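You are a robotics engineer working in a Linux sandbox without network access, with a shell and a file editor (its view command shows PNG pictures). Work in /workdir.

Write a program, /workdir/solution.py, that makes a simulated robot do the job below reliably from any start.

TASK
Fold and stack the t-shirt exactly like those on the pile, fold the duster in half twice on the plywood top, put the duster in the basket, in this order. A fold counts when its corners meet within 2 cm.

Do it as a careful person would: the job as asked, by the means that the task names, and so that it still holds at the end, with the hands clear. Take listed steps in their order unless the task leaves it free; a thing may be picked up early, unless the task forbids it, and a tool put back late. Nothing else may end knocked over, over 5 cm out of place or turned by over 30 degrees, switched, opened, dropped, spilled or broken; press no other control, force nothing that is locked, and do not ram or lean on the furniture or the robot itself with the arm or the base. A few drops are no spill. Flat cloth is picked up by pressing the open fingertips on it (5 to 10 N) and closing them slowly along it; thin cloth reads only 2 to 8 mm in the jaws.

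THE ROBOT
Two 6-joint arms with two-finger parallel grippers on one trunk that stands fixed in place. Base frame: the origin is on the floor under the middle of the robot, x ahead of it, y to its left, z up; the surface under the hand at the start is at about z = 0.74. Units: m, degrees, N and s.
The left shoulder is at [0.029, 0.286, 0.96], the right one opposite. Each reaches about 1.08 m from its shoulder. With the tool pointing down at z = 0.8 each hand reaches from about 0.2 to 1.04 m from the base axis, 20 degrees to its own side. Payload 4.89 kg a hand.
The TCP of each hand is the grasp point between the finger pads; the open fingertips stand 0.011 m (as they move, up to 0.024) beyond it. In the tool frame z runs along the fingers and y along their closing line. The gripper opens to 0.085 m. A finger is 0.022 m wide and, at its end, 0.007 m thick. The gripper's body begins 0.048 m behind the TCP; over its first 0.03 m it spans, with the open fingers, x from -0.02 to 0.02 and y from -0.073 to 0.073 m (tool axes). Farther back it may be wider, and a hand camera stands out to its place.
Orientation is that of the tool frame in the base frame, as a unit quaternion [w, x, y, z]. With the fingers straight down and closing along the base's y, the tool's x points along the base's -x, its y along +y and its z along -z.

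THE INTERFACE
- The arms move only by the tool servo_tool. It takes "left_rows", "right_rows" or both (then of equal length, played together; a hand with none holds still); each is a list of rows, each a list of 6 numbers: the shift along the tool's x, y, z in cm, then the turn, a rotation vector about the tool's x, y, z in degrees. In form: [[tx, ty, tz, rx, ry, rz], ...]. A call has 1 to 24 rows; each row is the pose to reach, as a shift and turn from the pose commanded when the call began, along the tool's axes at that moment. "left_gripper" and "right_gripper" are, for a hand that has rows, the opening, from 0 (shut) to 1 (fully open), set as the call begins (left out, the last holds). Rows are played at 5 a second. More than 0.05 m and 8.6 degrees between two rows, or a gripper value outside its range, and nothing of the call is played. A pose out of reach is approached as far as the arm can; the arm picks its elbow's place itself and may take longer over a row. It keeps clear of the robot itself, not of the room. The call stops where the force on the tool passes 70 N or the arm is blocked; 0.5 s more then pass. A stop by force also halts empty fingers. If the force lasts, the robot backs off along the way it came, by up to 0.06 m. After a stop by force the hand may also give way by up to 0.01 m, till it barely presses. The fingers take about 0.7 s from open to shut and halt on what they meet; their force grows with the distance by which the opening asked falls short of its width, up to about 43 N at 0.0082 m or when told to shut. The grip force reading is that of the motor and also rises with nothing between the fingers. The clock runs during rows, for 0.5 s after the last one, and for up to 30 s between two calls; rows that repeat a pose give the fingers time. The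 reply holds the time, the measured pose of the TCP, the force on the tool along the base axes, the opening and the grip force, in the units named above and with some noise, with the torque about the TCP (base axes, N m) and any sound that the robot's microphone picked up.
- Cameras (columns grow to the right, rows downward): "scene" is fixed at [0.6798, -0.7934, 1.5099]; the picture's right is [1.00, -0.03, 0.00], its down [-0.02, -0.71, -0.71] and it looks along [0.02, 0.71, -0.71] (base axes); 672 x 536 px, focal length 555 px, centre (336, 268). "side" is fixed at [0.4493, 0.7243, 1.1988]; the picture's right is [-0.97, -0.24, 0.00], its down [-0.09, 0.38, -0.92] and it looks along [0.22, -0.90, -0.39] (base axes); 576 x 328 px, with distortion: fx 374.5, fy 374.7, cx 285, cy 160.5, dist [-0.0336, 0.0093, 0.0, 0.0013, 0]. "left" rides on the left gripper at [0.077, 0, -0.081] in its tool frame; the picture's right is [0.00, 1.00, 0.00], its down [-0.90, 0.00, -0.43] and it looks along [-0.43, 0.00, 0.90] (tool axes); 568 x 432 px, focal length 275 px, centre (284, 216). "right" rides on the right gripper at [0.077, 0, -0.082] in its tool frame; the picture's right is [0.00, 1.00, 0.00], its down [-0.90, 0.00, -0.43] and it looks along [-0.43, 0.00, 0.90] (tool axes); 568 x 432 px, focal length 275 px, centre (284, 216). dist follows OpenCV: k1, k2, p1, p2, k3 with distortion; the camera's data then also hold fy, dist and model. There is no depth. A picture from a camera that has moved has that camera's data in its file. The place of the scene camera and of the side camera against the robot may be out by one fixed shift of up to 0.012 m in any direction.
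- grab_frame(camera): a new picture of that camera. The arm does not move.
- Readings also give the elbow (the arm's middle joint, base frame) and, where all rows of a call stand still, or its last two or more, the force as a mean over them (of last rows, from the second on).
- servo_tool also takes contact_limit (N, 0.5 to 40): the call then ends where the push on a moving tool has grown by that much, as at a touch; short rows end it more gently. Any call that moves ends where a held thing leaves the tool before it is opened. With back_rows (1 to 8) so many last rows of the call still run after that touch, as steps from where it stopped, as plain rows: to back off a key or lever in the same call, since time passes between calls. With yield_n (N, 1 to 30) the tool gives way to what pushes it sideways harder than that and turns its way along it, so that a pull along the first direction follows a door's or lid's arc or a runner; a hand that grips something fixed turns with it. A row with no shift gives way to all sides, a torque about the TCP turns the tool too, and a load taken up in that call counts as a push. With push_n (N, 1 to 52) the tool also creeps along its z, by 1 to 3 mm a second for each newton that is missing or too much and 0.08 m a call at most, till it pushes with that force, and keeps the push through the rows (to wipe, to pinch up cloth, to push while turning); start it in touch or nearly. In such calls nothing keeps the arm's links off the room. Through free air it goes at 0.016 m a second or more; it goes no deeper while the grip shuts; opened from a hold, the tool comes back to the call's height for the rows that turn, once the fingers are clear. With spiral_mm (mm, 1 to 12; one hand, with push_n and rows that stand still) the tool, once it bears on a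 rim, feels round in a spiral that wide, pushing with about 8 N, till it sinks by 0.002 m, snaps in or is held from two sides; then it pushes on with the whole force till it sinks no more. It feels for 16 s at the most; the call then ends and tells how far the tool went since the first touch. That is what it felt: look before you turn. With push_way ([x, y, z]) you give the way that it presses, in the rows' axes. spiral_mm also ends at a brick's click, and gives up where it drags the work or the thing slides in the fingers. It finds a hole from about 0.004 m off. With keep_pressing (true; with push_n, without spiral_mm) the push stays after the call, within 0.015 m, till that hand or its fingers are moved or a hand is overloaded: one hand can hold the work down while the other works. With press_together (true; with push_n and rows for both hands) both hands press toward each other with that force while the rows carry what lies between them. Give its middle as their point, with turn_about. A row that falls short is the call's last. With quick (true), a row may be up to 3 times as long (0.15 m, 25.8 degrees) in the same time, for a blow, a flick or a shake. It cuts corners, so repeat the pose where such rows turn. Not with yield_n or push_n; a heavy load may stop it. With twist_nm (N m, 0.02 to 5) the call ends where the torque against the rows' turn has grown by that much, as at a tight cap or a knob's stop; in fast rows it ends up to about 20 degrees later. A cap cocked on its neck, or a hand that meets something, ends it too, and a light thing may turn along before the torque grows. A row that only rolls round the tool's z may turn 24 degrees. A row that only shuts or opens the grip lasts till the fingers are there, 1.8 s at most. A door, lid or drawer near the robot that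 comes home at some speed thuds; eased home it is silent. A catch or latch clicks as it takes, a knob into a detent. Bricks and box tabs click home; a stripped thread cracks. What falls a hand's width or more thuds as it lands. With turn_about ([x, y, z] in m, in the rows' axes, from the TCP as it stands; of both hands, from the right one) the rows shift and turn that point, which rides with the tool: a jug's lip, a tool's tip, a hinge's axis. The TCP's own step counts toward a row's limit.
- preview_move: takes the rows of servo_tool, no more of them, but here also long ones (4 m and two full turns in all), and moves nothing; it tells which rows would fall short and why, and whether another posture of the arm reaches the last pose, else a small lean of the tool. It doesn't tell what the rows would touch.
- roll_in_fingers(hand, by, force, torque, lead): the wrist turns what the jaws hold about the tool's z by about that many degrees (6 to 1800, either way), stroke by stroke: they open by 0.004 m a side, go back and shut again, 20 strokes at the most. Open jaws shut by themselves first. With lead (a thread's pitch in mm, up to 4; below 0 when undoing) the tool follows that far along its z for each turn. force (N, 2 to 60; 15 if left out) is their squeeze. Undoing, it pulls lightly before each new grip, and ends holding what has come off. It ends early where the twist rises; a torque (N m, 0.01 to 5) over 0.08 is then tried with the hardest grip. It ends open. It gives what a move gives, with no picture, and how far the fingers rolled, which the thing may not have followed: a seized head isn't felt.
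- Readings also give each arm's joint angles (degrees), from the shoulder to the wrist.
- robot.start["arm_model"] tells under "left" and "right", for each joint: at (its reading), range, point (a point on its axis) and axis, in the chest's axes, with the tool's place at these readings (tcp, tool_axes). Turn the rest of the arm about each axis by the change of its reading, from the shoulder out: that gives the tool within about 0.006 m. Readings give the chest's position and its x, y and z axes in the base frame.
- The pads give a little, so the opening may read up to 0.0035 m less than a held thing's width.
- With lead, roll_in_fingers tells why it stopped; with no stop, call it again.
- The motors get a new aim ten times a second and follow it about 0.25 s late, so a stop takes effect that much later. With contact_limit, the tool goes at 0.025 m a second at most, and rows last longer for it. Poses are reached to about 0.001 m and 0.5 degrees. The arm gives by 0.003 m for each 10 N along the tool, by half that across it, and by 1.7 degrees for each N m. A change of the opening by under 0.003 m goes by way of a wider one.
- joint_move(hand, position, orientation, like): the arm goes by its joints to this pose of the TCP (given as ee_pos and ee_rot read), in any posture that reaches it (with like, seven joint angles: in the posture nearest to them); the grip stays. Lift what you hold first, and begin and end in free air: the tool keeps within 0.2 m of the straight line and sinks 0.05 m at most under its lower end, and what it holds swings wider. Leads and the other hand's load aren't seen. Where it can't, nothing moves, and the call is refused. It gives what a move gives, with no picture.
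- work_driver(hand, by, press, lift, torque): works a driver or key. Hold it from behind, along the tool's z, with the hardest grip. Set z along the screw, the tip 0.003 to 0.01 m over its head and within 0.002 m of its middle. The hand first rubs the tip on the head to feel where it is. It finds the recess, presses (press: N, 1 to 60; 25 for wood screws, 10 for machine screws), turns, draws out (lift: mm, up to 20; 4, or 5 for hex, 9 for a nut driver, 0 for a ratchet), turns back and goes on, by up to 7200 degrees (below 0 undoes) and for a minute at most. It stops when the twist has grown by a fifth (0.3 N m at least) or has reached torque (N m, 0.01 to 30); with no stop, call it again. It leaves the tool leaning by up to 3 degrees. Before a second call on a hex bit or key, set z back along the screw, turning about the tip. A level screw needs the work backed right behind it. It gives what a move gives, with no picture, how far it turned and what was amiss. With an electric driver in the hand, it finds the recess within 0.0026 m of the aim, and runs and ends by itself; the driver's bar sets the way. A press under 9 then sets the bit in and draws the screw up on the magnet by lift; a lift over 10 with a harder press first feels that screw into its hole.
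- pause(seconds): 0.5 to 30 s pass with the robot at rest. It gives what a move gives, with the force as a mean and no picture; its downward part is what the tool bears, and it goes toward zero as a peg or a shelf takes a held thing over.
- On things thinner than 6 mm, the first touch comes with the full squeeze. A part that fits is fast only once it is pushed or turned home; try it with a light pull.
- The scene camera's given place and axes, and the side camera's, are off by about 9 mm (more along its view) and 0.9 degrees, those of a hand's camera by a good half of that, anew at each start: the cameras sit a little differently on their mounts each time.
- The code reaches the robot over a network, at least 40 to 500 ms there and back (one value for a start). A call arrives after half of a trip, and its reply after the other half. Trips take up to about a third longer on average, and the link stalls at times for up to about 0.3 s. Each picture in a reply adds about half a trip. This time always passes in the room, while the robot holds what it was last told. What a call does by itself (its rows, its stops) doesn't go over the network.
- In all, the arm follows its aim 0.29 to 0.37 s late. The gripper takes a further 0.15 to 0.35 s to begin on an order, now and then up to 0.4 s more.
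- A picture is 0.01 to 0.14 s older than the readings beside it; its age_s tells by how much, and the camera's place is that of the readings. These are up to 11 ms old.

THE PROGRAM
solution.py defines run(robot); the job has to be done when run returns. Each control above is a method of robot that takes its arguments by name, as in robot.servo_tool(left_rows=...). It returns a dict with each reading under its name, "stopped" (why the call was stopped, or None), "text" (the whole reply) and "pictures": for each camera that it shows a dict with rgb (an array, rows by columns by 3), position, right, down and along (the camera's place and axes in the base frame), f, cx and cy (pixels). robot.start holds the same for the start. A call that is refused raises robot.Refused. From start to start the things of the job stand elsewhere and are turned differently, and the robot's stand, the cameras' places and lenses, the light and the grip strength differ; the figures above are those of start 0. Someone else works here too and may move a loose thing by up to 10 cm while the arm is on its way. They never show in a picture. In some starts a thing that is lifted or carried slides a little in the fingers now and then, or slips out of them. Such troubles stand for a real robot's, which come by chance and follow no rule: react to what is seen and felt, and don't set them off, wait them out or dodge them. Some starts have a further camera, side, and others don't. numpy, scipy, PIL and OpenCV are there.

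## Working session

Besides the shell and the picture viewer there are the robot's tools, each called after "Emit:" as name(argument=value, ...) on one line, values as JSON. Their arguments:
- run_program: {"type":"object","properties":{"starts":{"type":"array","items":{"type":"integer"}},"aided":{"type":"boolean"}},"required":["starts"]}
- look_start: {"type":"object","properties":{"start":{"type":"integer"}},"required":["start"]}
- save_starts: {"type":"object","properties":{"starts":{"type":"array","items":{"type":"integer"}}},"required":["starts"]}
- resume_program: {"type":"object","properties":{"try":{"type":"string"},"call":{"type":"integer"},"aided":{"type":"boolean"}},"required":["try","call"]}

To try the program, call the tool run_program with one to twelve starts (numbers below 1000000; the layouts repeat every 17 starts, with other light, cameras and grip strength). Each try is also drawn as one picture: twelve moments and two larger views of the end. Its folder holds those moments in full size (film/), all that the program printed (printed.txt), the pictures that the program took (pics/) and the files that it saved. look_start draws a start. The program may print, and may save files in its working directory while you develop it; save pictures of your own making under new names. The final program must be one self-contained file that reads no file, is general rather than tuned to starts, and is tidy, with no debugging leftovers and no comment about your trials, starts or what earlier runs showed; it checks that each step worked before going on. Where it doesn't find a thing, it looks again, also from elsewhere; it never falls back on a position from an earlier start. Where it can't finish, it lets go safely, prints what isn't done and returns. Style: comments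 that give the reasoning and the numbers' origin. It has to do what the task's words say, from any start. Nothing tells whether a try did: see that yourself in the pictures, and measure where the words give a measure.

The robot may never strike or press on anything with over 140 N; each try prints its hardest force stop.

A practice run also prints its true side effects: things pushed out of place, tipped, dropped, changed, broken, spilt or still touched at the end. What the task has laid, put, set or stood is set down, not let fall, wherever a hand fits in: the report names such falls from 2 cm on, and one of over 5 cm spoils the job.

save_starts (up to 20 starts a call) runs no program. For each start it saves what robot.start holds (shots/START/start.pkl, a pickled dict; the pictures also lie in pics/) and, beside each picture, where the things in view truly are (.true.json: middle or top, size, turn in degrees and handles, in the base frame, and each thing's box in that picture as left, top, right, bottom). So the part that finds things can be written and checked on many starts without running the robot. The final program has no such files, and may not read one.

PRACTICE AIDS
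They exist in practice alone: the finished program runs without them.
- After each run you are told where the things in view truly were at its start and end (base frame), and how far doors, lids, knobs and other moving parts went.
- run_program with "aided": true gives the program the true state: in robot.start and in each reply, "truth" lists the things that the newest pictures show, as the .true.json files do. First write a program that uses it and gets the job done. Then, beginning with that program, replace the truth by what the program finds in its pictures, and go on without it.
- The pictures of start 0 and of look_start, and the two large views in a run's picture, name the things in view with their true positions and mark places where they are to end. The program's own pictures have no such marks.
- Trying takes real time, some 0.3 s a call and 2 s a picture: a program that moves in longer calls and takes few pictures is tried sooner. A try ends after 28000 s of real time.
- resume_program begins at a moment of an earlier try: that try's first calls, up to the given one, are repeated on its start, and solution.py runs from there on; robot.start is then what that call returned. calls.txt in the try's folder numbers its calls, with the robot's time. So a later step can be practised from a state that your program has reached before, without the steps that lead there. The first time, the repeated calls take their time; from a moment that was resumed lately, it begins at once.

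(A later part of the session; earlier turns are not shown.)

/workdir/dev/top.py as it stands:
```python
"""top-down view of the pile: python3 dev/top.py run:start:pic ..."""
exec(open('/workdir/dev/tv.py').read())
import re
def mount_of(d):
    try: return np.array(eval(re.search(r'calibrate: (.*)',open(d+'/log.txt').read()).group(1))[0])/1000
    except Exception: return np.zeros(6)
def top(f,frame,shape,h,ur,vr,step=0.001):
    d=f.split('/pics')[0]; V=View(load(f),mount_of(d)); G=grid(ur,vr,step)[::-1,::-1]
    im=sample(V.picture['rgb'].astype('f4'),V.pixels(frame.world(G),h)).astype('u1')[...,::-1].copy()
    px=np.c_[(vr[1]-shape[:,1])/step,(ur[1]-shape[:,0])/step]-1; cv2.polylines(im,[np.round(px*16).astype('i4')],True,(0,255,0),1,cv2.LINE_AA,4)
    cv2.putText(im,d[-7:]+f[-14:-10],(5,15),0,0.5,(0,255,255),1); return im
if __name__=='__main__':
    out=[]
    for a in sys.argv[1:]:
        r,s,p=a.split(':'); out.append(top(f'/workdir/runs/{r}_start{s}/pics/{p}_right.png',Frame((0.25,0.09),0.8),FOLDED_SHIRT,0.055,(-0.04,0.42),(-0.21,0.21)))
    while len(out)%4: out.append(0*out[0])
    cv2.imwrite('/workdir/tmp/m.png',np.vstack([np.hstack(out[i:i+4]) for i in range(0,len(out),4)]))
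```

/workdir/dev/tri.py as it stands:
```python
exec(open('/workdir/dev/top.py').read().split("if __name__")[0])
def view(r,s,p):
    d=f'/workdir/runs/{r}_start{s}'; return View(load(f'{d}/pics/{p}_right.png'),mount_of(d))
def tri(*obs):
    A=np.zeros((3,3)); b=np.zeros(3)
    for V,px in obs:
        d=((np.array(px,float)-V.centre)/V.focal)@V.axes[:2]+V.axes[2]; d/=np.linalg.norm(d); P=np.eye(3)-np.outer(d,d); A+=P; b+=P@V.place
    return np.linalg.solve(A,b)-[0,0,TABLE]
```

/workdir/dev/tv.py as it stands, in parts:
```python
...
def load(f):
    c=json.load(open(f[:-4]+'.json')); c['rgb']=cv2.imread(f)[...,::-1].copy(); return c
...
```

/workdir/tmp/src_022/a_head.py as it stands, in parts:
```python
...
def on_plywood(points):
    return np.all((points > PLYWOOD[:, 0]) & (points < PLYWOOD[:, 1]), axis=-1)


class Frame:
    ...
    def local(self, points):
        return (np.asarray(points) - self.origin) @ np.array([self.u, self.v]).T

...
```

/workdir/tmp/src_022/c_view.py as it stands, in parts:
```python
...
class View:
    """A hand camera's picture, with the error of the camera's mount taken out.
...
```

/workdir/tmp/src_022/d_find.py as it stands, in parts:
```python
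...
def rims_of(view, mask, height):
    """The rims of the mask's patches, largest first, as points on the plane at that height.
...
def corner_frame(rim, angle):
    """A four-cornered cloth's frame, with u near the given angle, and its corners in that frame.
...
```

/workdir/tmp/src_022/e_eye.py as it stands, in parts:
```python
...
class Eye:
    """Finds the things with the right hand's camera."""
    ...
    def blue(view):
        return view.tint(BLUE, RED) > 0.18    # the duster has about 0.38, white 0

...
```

View /workdir/tmp/m.png

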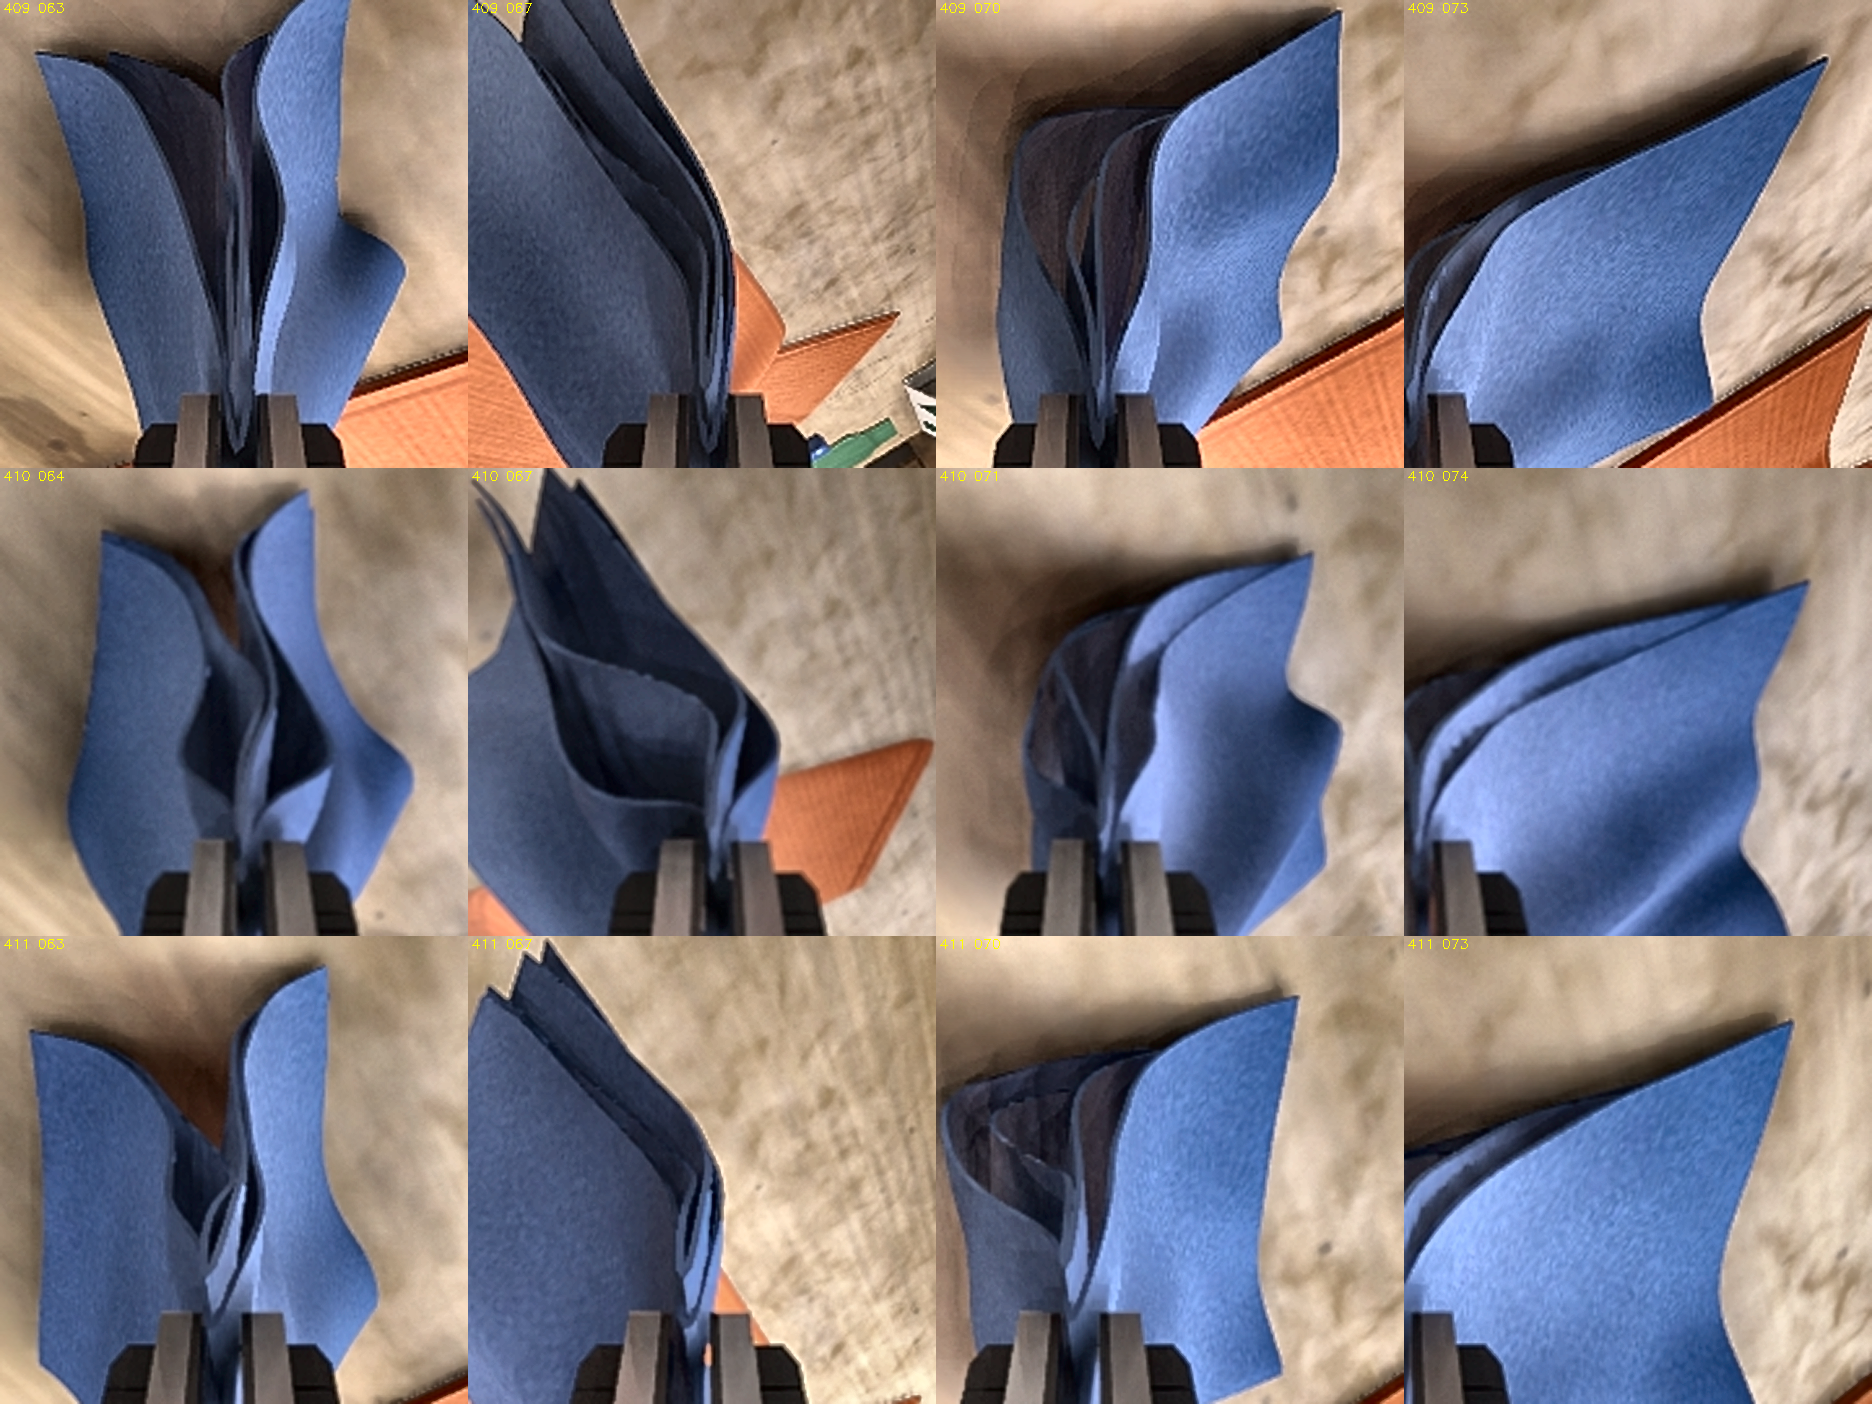

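```bash
cd /workdir && cat > dev/shape.py <<'E'
exec(open('/workdir/dev/tri.py').read())
im=np.full((1000,1800,3),255,'u1'); C=[]; H=[]
for r in ('022','023','024','025','026'):
  for d in sorted(glob.glob(f'/workdir/runs/{r}_start*')):
    pics=sorted(f for f in glob.glob(d+'/pics/*.png') if not f.split('/')[-1].startswith('000')); k=-1; seen=0
    for l in open(d+'/log.txt'):
        if re.match(r'#\d+ picture',l): k+=1
        m=re.match(r'\s+find_duster: (\[.*?\]) ([-\d.]+) size (\[.*?\])',l)
        if m and seen<2:
            V=View(load(pics[k]),mount_of(d)); rim=[r for r,w in rims_of(V,Eye.blue(V),0.007) if w and on_plywood(r.mean(0))][0]
            f,c=corner_frame(rim,float(m.group(2))); P=f.local(rim); (C,H)[seen].append(c)
            col=tuple(int(x) for x in np.random.randint(0,200,3))
            cv2.polylines(im,[np.round((np.c_[-P[:,1],-P[:,0]]*2800+[450+900*seen,500])*16).astype('i4')],True,col,1,cv2.LINE_AA,4); seen+=1
for X in (C,H): print(np.round(1000*np.mean(X,0),1).tolist(),np.round(1000*np.std(X,0),1).tolist())
cv2.imwrite('/workdir/tmp/m.png',im)
E
python3 dev/shape.py
```

```text
[[-123.3, -140.7], [124.7, -142.4], [123.8, 140.8], [-125.3, 142.4]] [[0.7, 0.8], [0.6, 0.6], [0.6, 0.6], [0.5, 0.9]]
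[[-59.9, -140.1], [62.2, -144.1], [59.8, 138.9], [-62.0, 145.3]] [[0.8, 1.4], [0.5, 0.9], [1.9, 1.0], [2.4, 1.5]]
```

View /workdir/tmp/m.png

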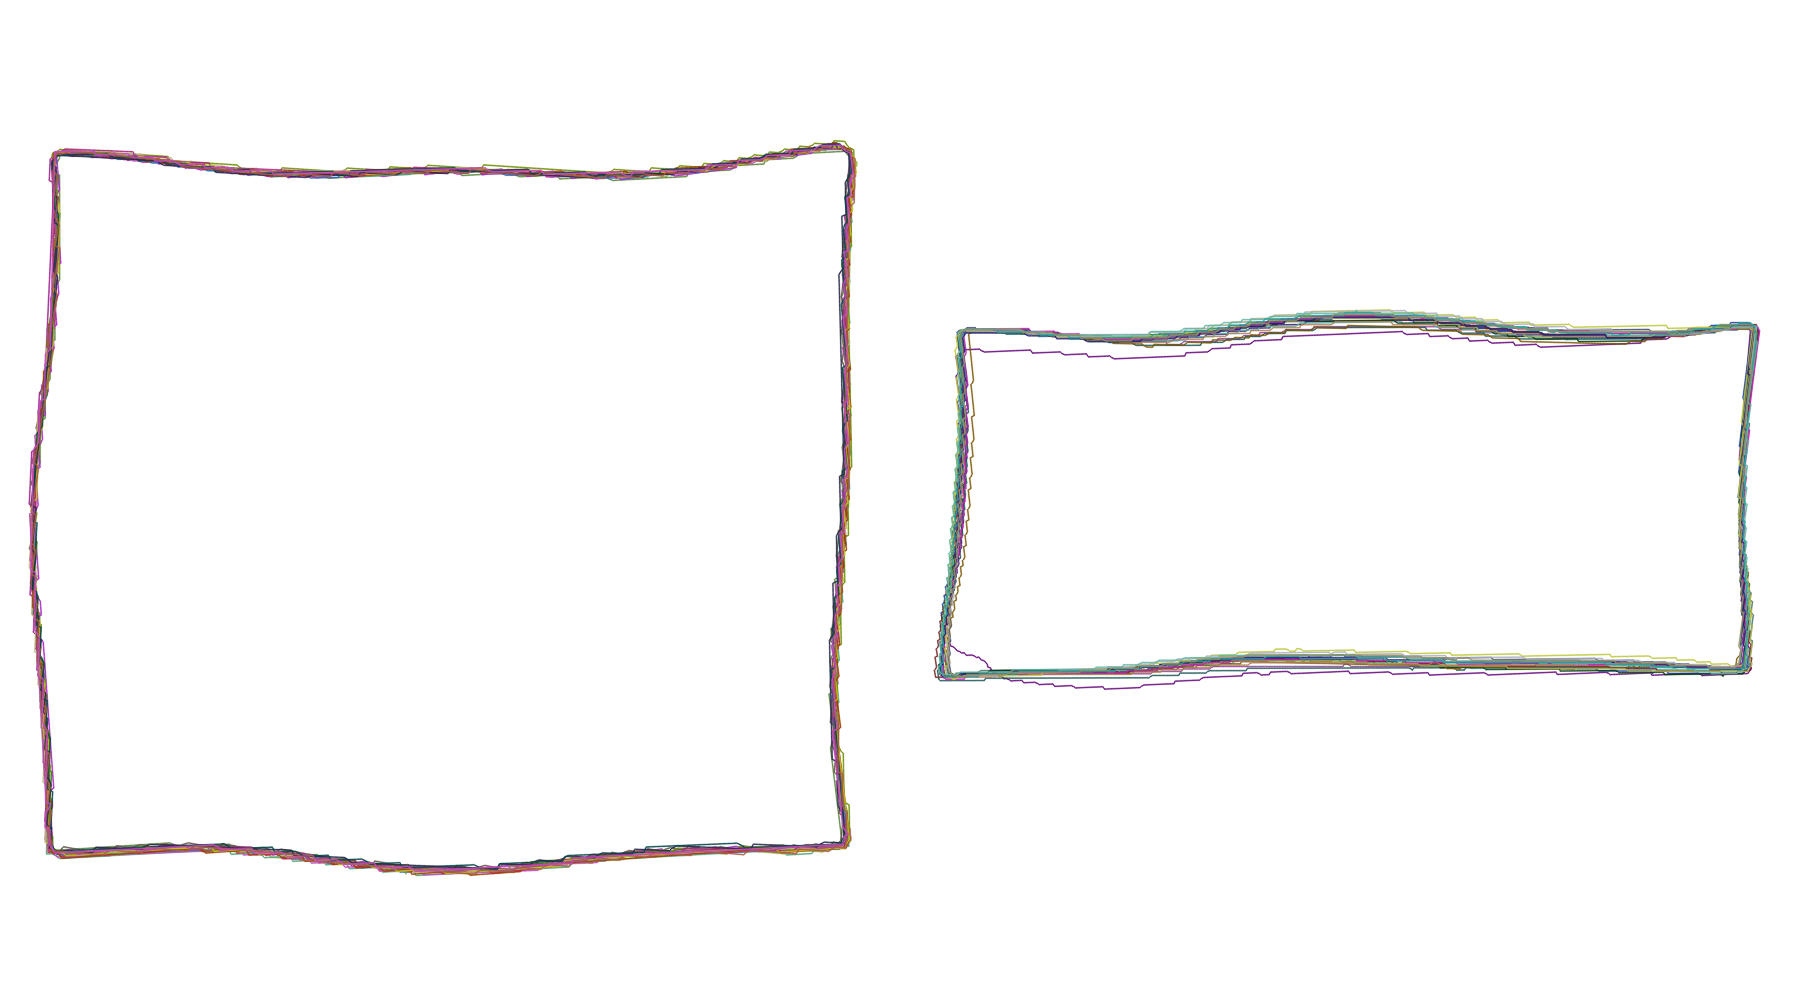

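```bash
cd /workdir; ls; ls src dev; wc -l src/*
```

```text
__pycache__
dev
pics
runs
shots
solution.py
src
start0
tmp
dev:
allpics.py
brief.sh
build.sh
cg.py
corner.py
crop.py
e1.py
e10.py
e2.py
e3.py
e4.py
e5.py
e5_good_shirt.py
e6.py
e7.py
e8.py
e9.py
gap.py
lib0.py
lib1.py
m6.py
m7.py
m8.py
mock.py
mont.py
ortho.py
peek.py
pics.py
pk.py
proxy.py
quads.py
shape.py
snaps.py
stk.py
survey.py
t1.py
t2.py
t3.py
t4.py
tips.py
top.py
tri.py
tv.py
vary.py
watch.py

src:
a_head.py
b_arms.py
c_view.py
d_find.py
e_eye.py
f_job.py
   67 src/a_head.py
  193 src/b_arms.py
  109 src/c_view.py
  106 src/d_find.py
  180 src/e_eye.py
  383 src/f_job.py
 1038 total
```

```bash
cd /workdir; cat src/a_head.py src/b_arms.py src/c_view.py
```

```text
"""Fold the t-shirt like those on the pile and stack it, fold the duster twice, put it in the basket.

Every fold is made the same way: both hands pinch the cloth on the line where the crease is to be,
lift that line until the part to be folded hangs, and lay the cloth down again with that part
underneath. The fingers thus only ever hold creases, and the corners fall together by themselves.
The shirt lies print up and those on the pile are folded to the back, so it is never turned over.

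Units are metres, degrees and newtons, in the robot's base frame. Heights are above the table.
"""
from collections import namedtuple
from contextlib import suppress
from functools import partial

import cv2
import numpy as np
from scipy.optimize import least_squares
from scipy.spatial import cKDTree
from scipy.spatial.transform import Rotation

HANDS = ("left", "right")
TABLE = 0.74    # z of the plywood top; each pinch feels for the cloth, so "about" is enough
PLYWOOD = np.array([(0.24, 1.02), (-1.1, 0.27)])    # x and y of its part within the arms' reach


class Unfinished(Exception):
    """The job can't be taken further; the message says why."""


def unit(angle):
    return np.array([np.cos(np.radians(angle)), np.sin(np.radians(angle))])


def heading(vector):
    return np.degrees(np.arctan2(vector[1], vector[0]))


def wrap(angle, period=360):
    return (angle + period / 2) % period - period / 2


def on_plywood(points):
    return np.all((points > PLYWOOD[:, 0]) & (points < PLYWOOD[:, 1]), axis=-1)


class Frame:
    """Axes on the table: u runs from the origin in the direction of angle, v to its left."""

    def __init__(self, origin, angle):
        self.origin, self.angle = np.array(origin, float), angle
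        self.u, self.v = unit(angle), unit(angle + 90)

    def point(self, u, v=0.0):
        return self.origin + u * self.u + v * self.v

    def shifted(self, u, v=0.0, turn=0.0):
        return Frame(self.point(u, v), self.angle + turn)

    def toward(self, other, share):
        return Frame(self.origin + share * (other.origin - self.origin),
                     self.angle + share * (other.angle - self.angle))

    def local(self, points):
        return (np.asarray(points) - self.origin) @ np.array([self.u, self.v]).T

    def world(self, points):
        return self.origin + np.asarray(points) @ np.array([self.u, self.v])



# -------------------------------------------------------------------------------------------- arms
# A pose is an array of six: x, y and height of the shut fingertips, the yaw, and how far the
# fingers lean toward +x and +y. At yaw 0 the jaws close along y and the camera is on the -x side.

TIP = 0.024       # the shut fingertips stand this far beyond the TCP
WIDEST = 0.085    # the jaws' full opening
EMPTY = 0.0012    # empty jaws read up to 0.0003, one thickness of cloth 0.0015
DOWN = Rotation.from_quat([0, 1, 0, 0])


class Interrupted(Exception):
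    """A move ended early: the cloth left the fingers, or an arm met something or fell short."""


def pose(point, height, yaw=0.0, lean=(0.0, 0.0)):
    return np.array([point[0], point[1], height, yaw, lean[0], lean[1]], float)


def at_height(spot, height):
    return pose(spot, height, spot[3], spot[4:])


def leaning(lean):
    return Rotation.from_rotvec([lean[1], -lean[0], 0], degrees=True)


def tool_at(spot):
    """The TCP's position and rotation for a pose."""
    turn = leaning(spot[4:]) * Rotation.from_euler("z", spot[3], degrees=True) * DOWN
    return spot[:3] + [0, 0, TABLE] - turn.apply([0, 0, TIP]), turn


class Arms:
    """Moves the hands through poses.

    The robot counts rows from the pose last commanded, and a loaded arm stands off that pose. So
    the commanded pose is kept here, and set to the readings only when the hand rests in free air.
    """

    def __init__(self, robot):
        self.robot, self.reply = robot, robot.start
        self.bases = {hand: np.add(robot.start["chest position"],
                                   robot.start["arm_model"][hand]["point"][0]) for hand in HANDS}
        self.at = {hand: self.measured(hand, 0.0) for hand in HANDS}
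        self.holding = set()

    def opening(self, hand):
        return self.reply[hand + "_opening"]

    def force(self, hand):
        return np.array(self.reply.get(hand + "_mean force", self.reply[hand + "_ft_force"]))

    def measured(self, hand, near_yaw):
        turn = Rotation.from_quat(np.roll(self.reply[hand + "_ee_rot"], -1))
        fingers = turn.apply([0, 0, 1])
        lean = np.degrees(np.arccos(np.clip(-fingers[2], -1, 1))) * unit(heading(fingers))
        yaw = heading((leaning(lean).inv() * turn * DOWN.inv()).apply([1, 0, 0]))
        tip = self.reply[hand + "_ee_pos"] + TIP * fingers
        return pose(tip, tip[2] - TABLE, near_yaw + wrap(yaw - near_yaw), lean)

    def span(self):
        """How far apart the two hands' fingertips are."""
        return np.linalg.norm(self.measured("left", 0)[:2] - self.measured("right", 0)[:2])

    def reaches(self, hand, spot):
        """Whether the arm gets to the pose with its elbow still a little bent.

        The lengths are those of robot.start["arm_model"]: 0.242 from the TCP to the wrist, which is
        0.134 beside the arm's plane and 0.1 from the forearm's end. Upper arm and forearm span
        0.817 when straight.
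        """
        place, turn = tool_at(spot)
        fingers = turn.apply([0, 0, 1])
        wrist = place - 0.242 * fingers - self.bases[hand]
        aside = np.degrees(np.arcsin(min(1, 0.134 / np.linalg.norm(wrist[:2]))))
        plane = heading(wrist) + (aside if hand == "left" else -aside)
        link = np.cross(fingers, [*unit(plane + 90), 0])
        end = wrist - 0.1 * link / np.linalg.norm(link)
        return np.hypot(end[:2] @ unit(plane), end[2]) < 0.795

    def outward(self, hand, point):
        return unit(heading(point[:2] - self.bases[hand][:2]))

    def within_reach(self, hand, spot):
        """The pose, with the fingers leaning outward as far as the arm needs to get there.

        If that helps, they lean only across their closing line, so that both tips land alike.
        """
        way, outward = unit(spot[3]), self.outward(hand, spot)
        way = np.sign(way @ outward) * way if abs(way @ outward) > 0.4 else outward
        for extra in range(40):
            leant = spot + np.r_[np.zeros(4), extra * way]
            if self.reaches(hand, leant):
                break
        return leant

    def call(self, paths, opening=None, **options):
        """One call of servo_tool, with a list of poses for each hand that moves."""
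        for hand, path in paths.items():
            place, turn = tool_at(self.at[hand])
            options[hand + "_rows"] = [
                [*(100 * turn.inv().apply(to - place)).tolist(),
                 *(turn.inv() * to_turn).as_rotvec(degrees=True).tolist()]
                for to, to_turn in map(tool_at, path)]
            if opening is not None:
                options[hand + "_gripper"] = float(opening / WIDEST)
        self.reply = self.robot.servo_tool(**options)
        self.at.update({hand: path[-1] for hand, path in paths.items()})

    def go(self, *stations, step=0.04, opening=None, rest=0):
        """Move through the stations, each a pose by hand; step is the way covered in one row."""
        stations = [{hand: self.within_reach(hand, spot) for hand, spot in station.items()}
                    for station in stations]
        ways = {hand: np.array([self.at[hand]] + [station[hand] for station in stations])
                for hand in stations[0]}
        legs = np.zeros(len(stations))
        for way in ways.values():    # a row may have 0.05 m and 8.6 degrees
            shifts = np.diff([tool_at(spot)[0] for spot in way], axis=0)
            legs = np.max([legs, np.linalg.norm(shifts, axis=1) / step,
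                           np.linalg.norm(np.diff(way[:, 3:], axis=0), axis=1) / 7.5], axis=0)
        marks = np.r_[0, np.cumsum(legs + 1e-6)]
        shares = np.r_[0.5, np.ones(int(marks[-1])), 0.5]    # half rows start and stop it gently
        times = np.r_[np.cumsum(shares) / shares.sum(), np.ones(rest)] * marks[-1]
        for part in np.array_split(times, -(-len(times) // 24)):
            self.call({hand: np.column_stack([np.interp(part, marks, column) for column in way.T])
                       for hand, way in ways.items()}, opening)
            self.check(ways)

    def check(self, hands):
        """Raise Interrupted unless these hands have arrived and still hold their cloth."""
        now = {hand: self.measured(hand, self.at[hand][3]) for hand in hands}
        short = any(np.linalg.norm(now[hand][:3] - self.at[hand][:3]) > 0.015 for hand in hands)
        lost = sorted(hand for hand in self.holding if self.opening(hand) < EMPTY)
        if short or self.reply["stopped"]:
            self.at.update(now)
        if lost:
            self.holding -= set(lost)
            raise Interrupted(f"the cloth slipped out of the {' and '.join(lost)} hand")
        if short:
            raise Interrupted(self.reply["stopped"] or "an arm fell short of its aim")

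    def pinch(self, spots, width, floor, force):
        """Press the open fingertips on the cloth and shut them along it."""
        spots = {hand: self.within_reach(hand, spot) for hand, spot in spots.items()}
        # A leaning finger, 0.022 wide, touches down earlier by its corner.
        near = {hand: at_height(spot, floor + 0.01 + 0.011 * unit(np.hypot(*spot[4:]))[1])
                for hand, spot in spots.items()}
        self.go({hand: at_height(spot, np.clip(self.at[hand][2], spot[2] + 0.02, spot[2] + 0.1))
                 for hand, spot in near.items()}, near, opening=width, rest=2)
        for hand in spots:
            if np.linalg.norm(self.force(hand)) < 2.5:
                self.at[hand] = np.r_[self.measured(hand, 0)[:3], self.at[hand][3:]]
        touch = {hand: at_height(spot, spot[2] - 0.007) for hand, spot in near.items()}
        # The fingers take no cloth along unless they press with 5 N before they begin to shut.
        for rows in (4, 2, 2, 3):
            self.call({hand: [spot] * rows for hand, spot in touch.items()}, push_n=force)
            if all(self.force(hand)[2] > 0.72 * force for hand in spots):
                break
        self.slide_fingers(touch, (width / 2, 0.0), force)
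        self.holding |= set(spots)

    def undo_pinch(self, hands, width, force):
        """Open the fingers while they press, which draws the pleat between them flat again. Their
        tips draw back as they part, so it takes small steps to keep them on the cloth."""
        self.holding -= set(hands)
        self.slide_fingers({hand: self.at[hand] for hand in hands},
                           width * np.array([0.35, 0.6, 0.8, 1]), force)
        self.go({hand: at_height(self.at[hand], 0.025) for hand in hands})

    def slide_fingers(self, spots, openings, force):
        for opening in openings:
            self.call({hand: [spot] * 2 for hand, spot in spots.items()}, opening, push_n=force)
        # The push has moved the commanded pose along the fingers; the arm gives 0.003 m per 10 N.
        for hand, spot in spots.items():
            fingers = tool_at(spot)[1].apply([0, 0, 1])
            depth = (self.measured(hand, 0)[:3] - spot[:3] - 0.0003 * self.force(hand)) @ fingers
            self.at[hand] = spot + np.r_[depth * fingers, 0, 0, 0]

    def let_go(self, width, hands=HANDS, rise=0.12):
        """Open just enough to free the crease, which wider jaws would push about, and rise.

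        The crease then rests on the lower finger of a leaning hand, which would turn it over by
        rising straight. So the first 0.025 slant back, by about twice the lean.
        """
        self.holding -= set(hands)
        spots, first = {hand: self.at[hand] for hand in hands}, min(rise, 0.025)
        self.go(spots, opening=width, rest=1)
        spots = {hand: spot + first * np.r_[-spot[4:] / 25, 1, 0, 0, 0]
                 for hand, spot in spots.items()}
        self.go(spots, {hand: at_height(spot, spot[2] + rise - first)
                        for hand, spot in spots.items()}, step=0.035)

# ---------------------------------------------------------------------------------------- pictures

RED, GREEN, BLUE = range(3)


class View:
    """A hand camera's picture, with the error of the camera's mount taken out.

    The mount's error is a shift (m) and a turn (radians) along the camera's own axes.
    """

    def __init__(self, picture, mount=np.zeros(6)):
        self.picture = picture
        self.rgb = cv2.GaussianBlur(np.asarray(picture["rgb"], np.float32), (0, 0), 0.7)
        # In glare the red of shirt and plywood runs into the top of the scale. Their green and
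        # blue then tell what it would be: the rule is fitted to well-lit pictures of both.
        red, green, blue = np.moveaxis(self.rgb, -1, 0)
        guess = 0.78 * green * (green / (blue + 1)) ** 1.85
        self.rgb[..., RED] = np.where(red > 248, np.maximum(red, guess), red)
        axes = np.array([picture["right"], picture["down"], picture["along"]])
        self.place = np.array(picture["position"]) + mount[:3] @ axes
        self.axes = Rotation.from_rotvec(mount[3:]).as_matrix() @ axes
        self.focal = picture["f"]
        self.centre = np.array([picture["cx"], picture["cy"]]) - 0.5    # to pixel indices

    def pixels(self, points, height):
        points = np.asarray(points, float)
        rays = (points - self.place[:2]) @ self.axes[:, :2].T
        rays += (TABLE + height - self.place[2]) * self.axes[:, 2]
        return self.centre + self.focal * rays[..., :2] / np.maximum(rays[..., 2:], 1e-3)

    def ground(self, pixels, height):
        slopes = (np.asarray(pixels, float) - self.centre) / self.focal
        rays = slopes @ self.axes[:2] + self.axes[2]
        drop = np.minimum(rays[..., 2:], -1e-3)
        return self.place[:2] + rays[..., :2] * (TABLE + height - self.place[2]) / drop

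    def shows(self, pixels):
        """Which pixels are in the picture and clear of the hand's own open fingers.

        The fingertips come up to a slope of 0.14 below the axis and leave a gap of 0.3 to either
        side; the palm begins at 0.63. Each figure is cut by 0.06 for the mount's play.
        """
        x, y = np.moveaxis((pixels - self.centre) / self.focal, -1, 0)
        inside = np.all(np.abs(pixels - self.centre) < self.centre - 3, axis=-1)
        return inside & ((y < 0.08) | (np.abs(x) < 0.24) & (y < 0.57))

    def tint(self, channel, against):
        """How far one colour channel outweighs another, from -1 to 1, whatever the brightness."""
        one, other = self.rgb[..., channel], self.rgb[..., against]
        return (one - other) / (one + other + 8)

    def on_table(self, image, points, height):
        """The image's values at these points, and which of the points the view shows."""
        pixels = self.pixels(points, height)
        return sample(image.astype(np.float32), pixels), self.shows(pixels)


def sample(image, pixels):
    columns, rows = np.moveaxis(np.atleast_2d(pixels).astype(np.float32), -1, 0)
    return cv2.remap(image, np.atleast_2d(columns), np.atleast_2d(rows), cv2.INTER_LINEAR,
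                     borderMode=cv2.BORDER_REPLICATE).reshape(pixels.shape[:-1] + image.shape[2:])


def grid(xs, ys, step):
    return np.stack(np.meshgrid(np.arange(*xs, step), np.arange(*ys, step), indexing="ij"), -1)


def find_mount(pictures, area):
    """The mount's error that makes pictures of one flat area, taken from several poses, agree.

    The cameras sit some 5 mm and 0.5 degrees off. A crease that is 5 mm off parts the corners by
    10 mm, half of what is allowed, so the error is worth measuring.
    """
    points = grid(*area, 0.003)
    mount = np.zeros(6)
    play = np.r_[[0.005] * 3, [np.radians(0.5)] * 3]
    for blur in (0.009, 0.003):    # first wide enough to bridge the error, then sharp
        views = [View(picture, mount) for picture in pictures]
        details = []
        for view in views:
            sigma = blur * view.focal / (view.place[2] - TABLE)
            layers = np.dstack([np.log(view.rgb[..., GREEN] + 8), 4 * view.tint(RED, GREEN)])
            details.append(cv2.GaussianBlur(layers, (0, 0), sigma)
                           - cv2.GaussianBlur(layers, (0, 0), 2 * sigma))
        margin = np.ones((int(3 * blur / 0.003) * 2 + 1,) * 2, np.uint8)
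        seen = np.array([cv2.erode(view.shows(view.pixels(points, 0.002)).astype(np.uint8), margin)
                         for view in views], bool)
        strength = np.max([np.abs(sample(detail, view.pixels(points, 0.002))).sum(-1) * mask
                           for view, detail, mask in zip(views, details, seen)], axis=0)
        strength[seen.sum(0) < 2] = 0
        chosen = np.argsort(strength, axis=None)[-6000:]    # the edges, the print and the knots
        spots, weights = points.reshape(-1, 2)[chosen], seen.reshape(len(views), -1, 1)[:, chosen]

        def disagreement(trial):
            values = np.array([sample(detail, View(picture, trial * play).pixels(spots, 0.002))
                               for picture, detail in zip(pictures, details)])
            mean = (values * weights).sum(0) / np.maximum(weights.sum(0), 1)
            return np.r_[((values - mean) * weights).ravel() / 0.01, trial]

        def slopes(trial):    # remap rounds to 1/32 pixel, so the differences need long steps
            return np.array([(disagreement(trial + step) - disagreement(trial - step)) / 0.2
                             for step in 0.1 * np.eye(6)]).T

        mount = play * least_squares(disagreement, mount / play, slopes, loss="soft_l1",
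                                     max_nfev=12, xtol=1e-3).x
    return mount
```

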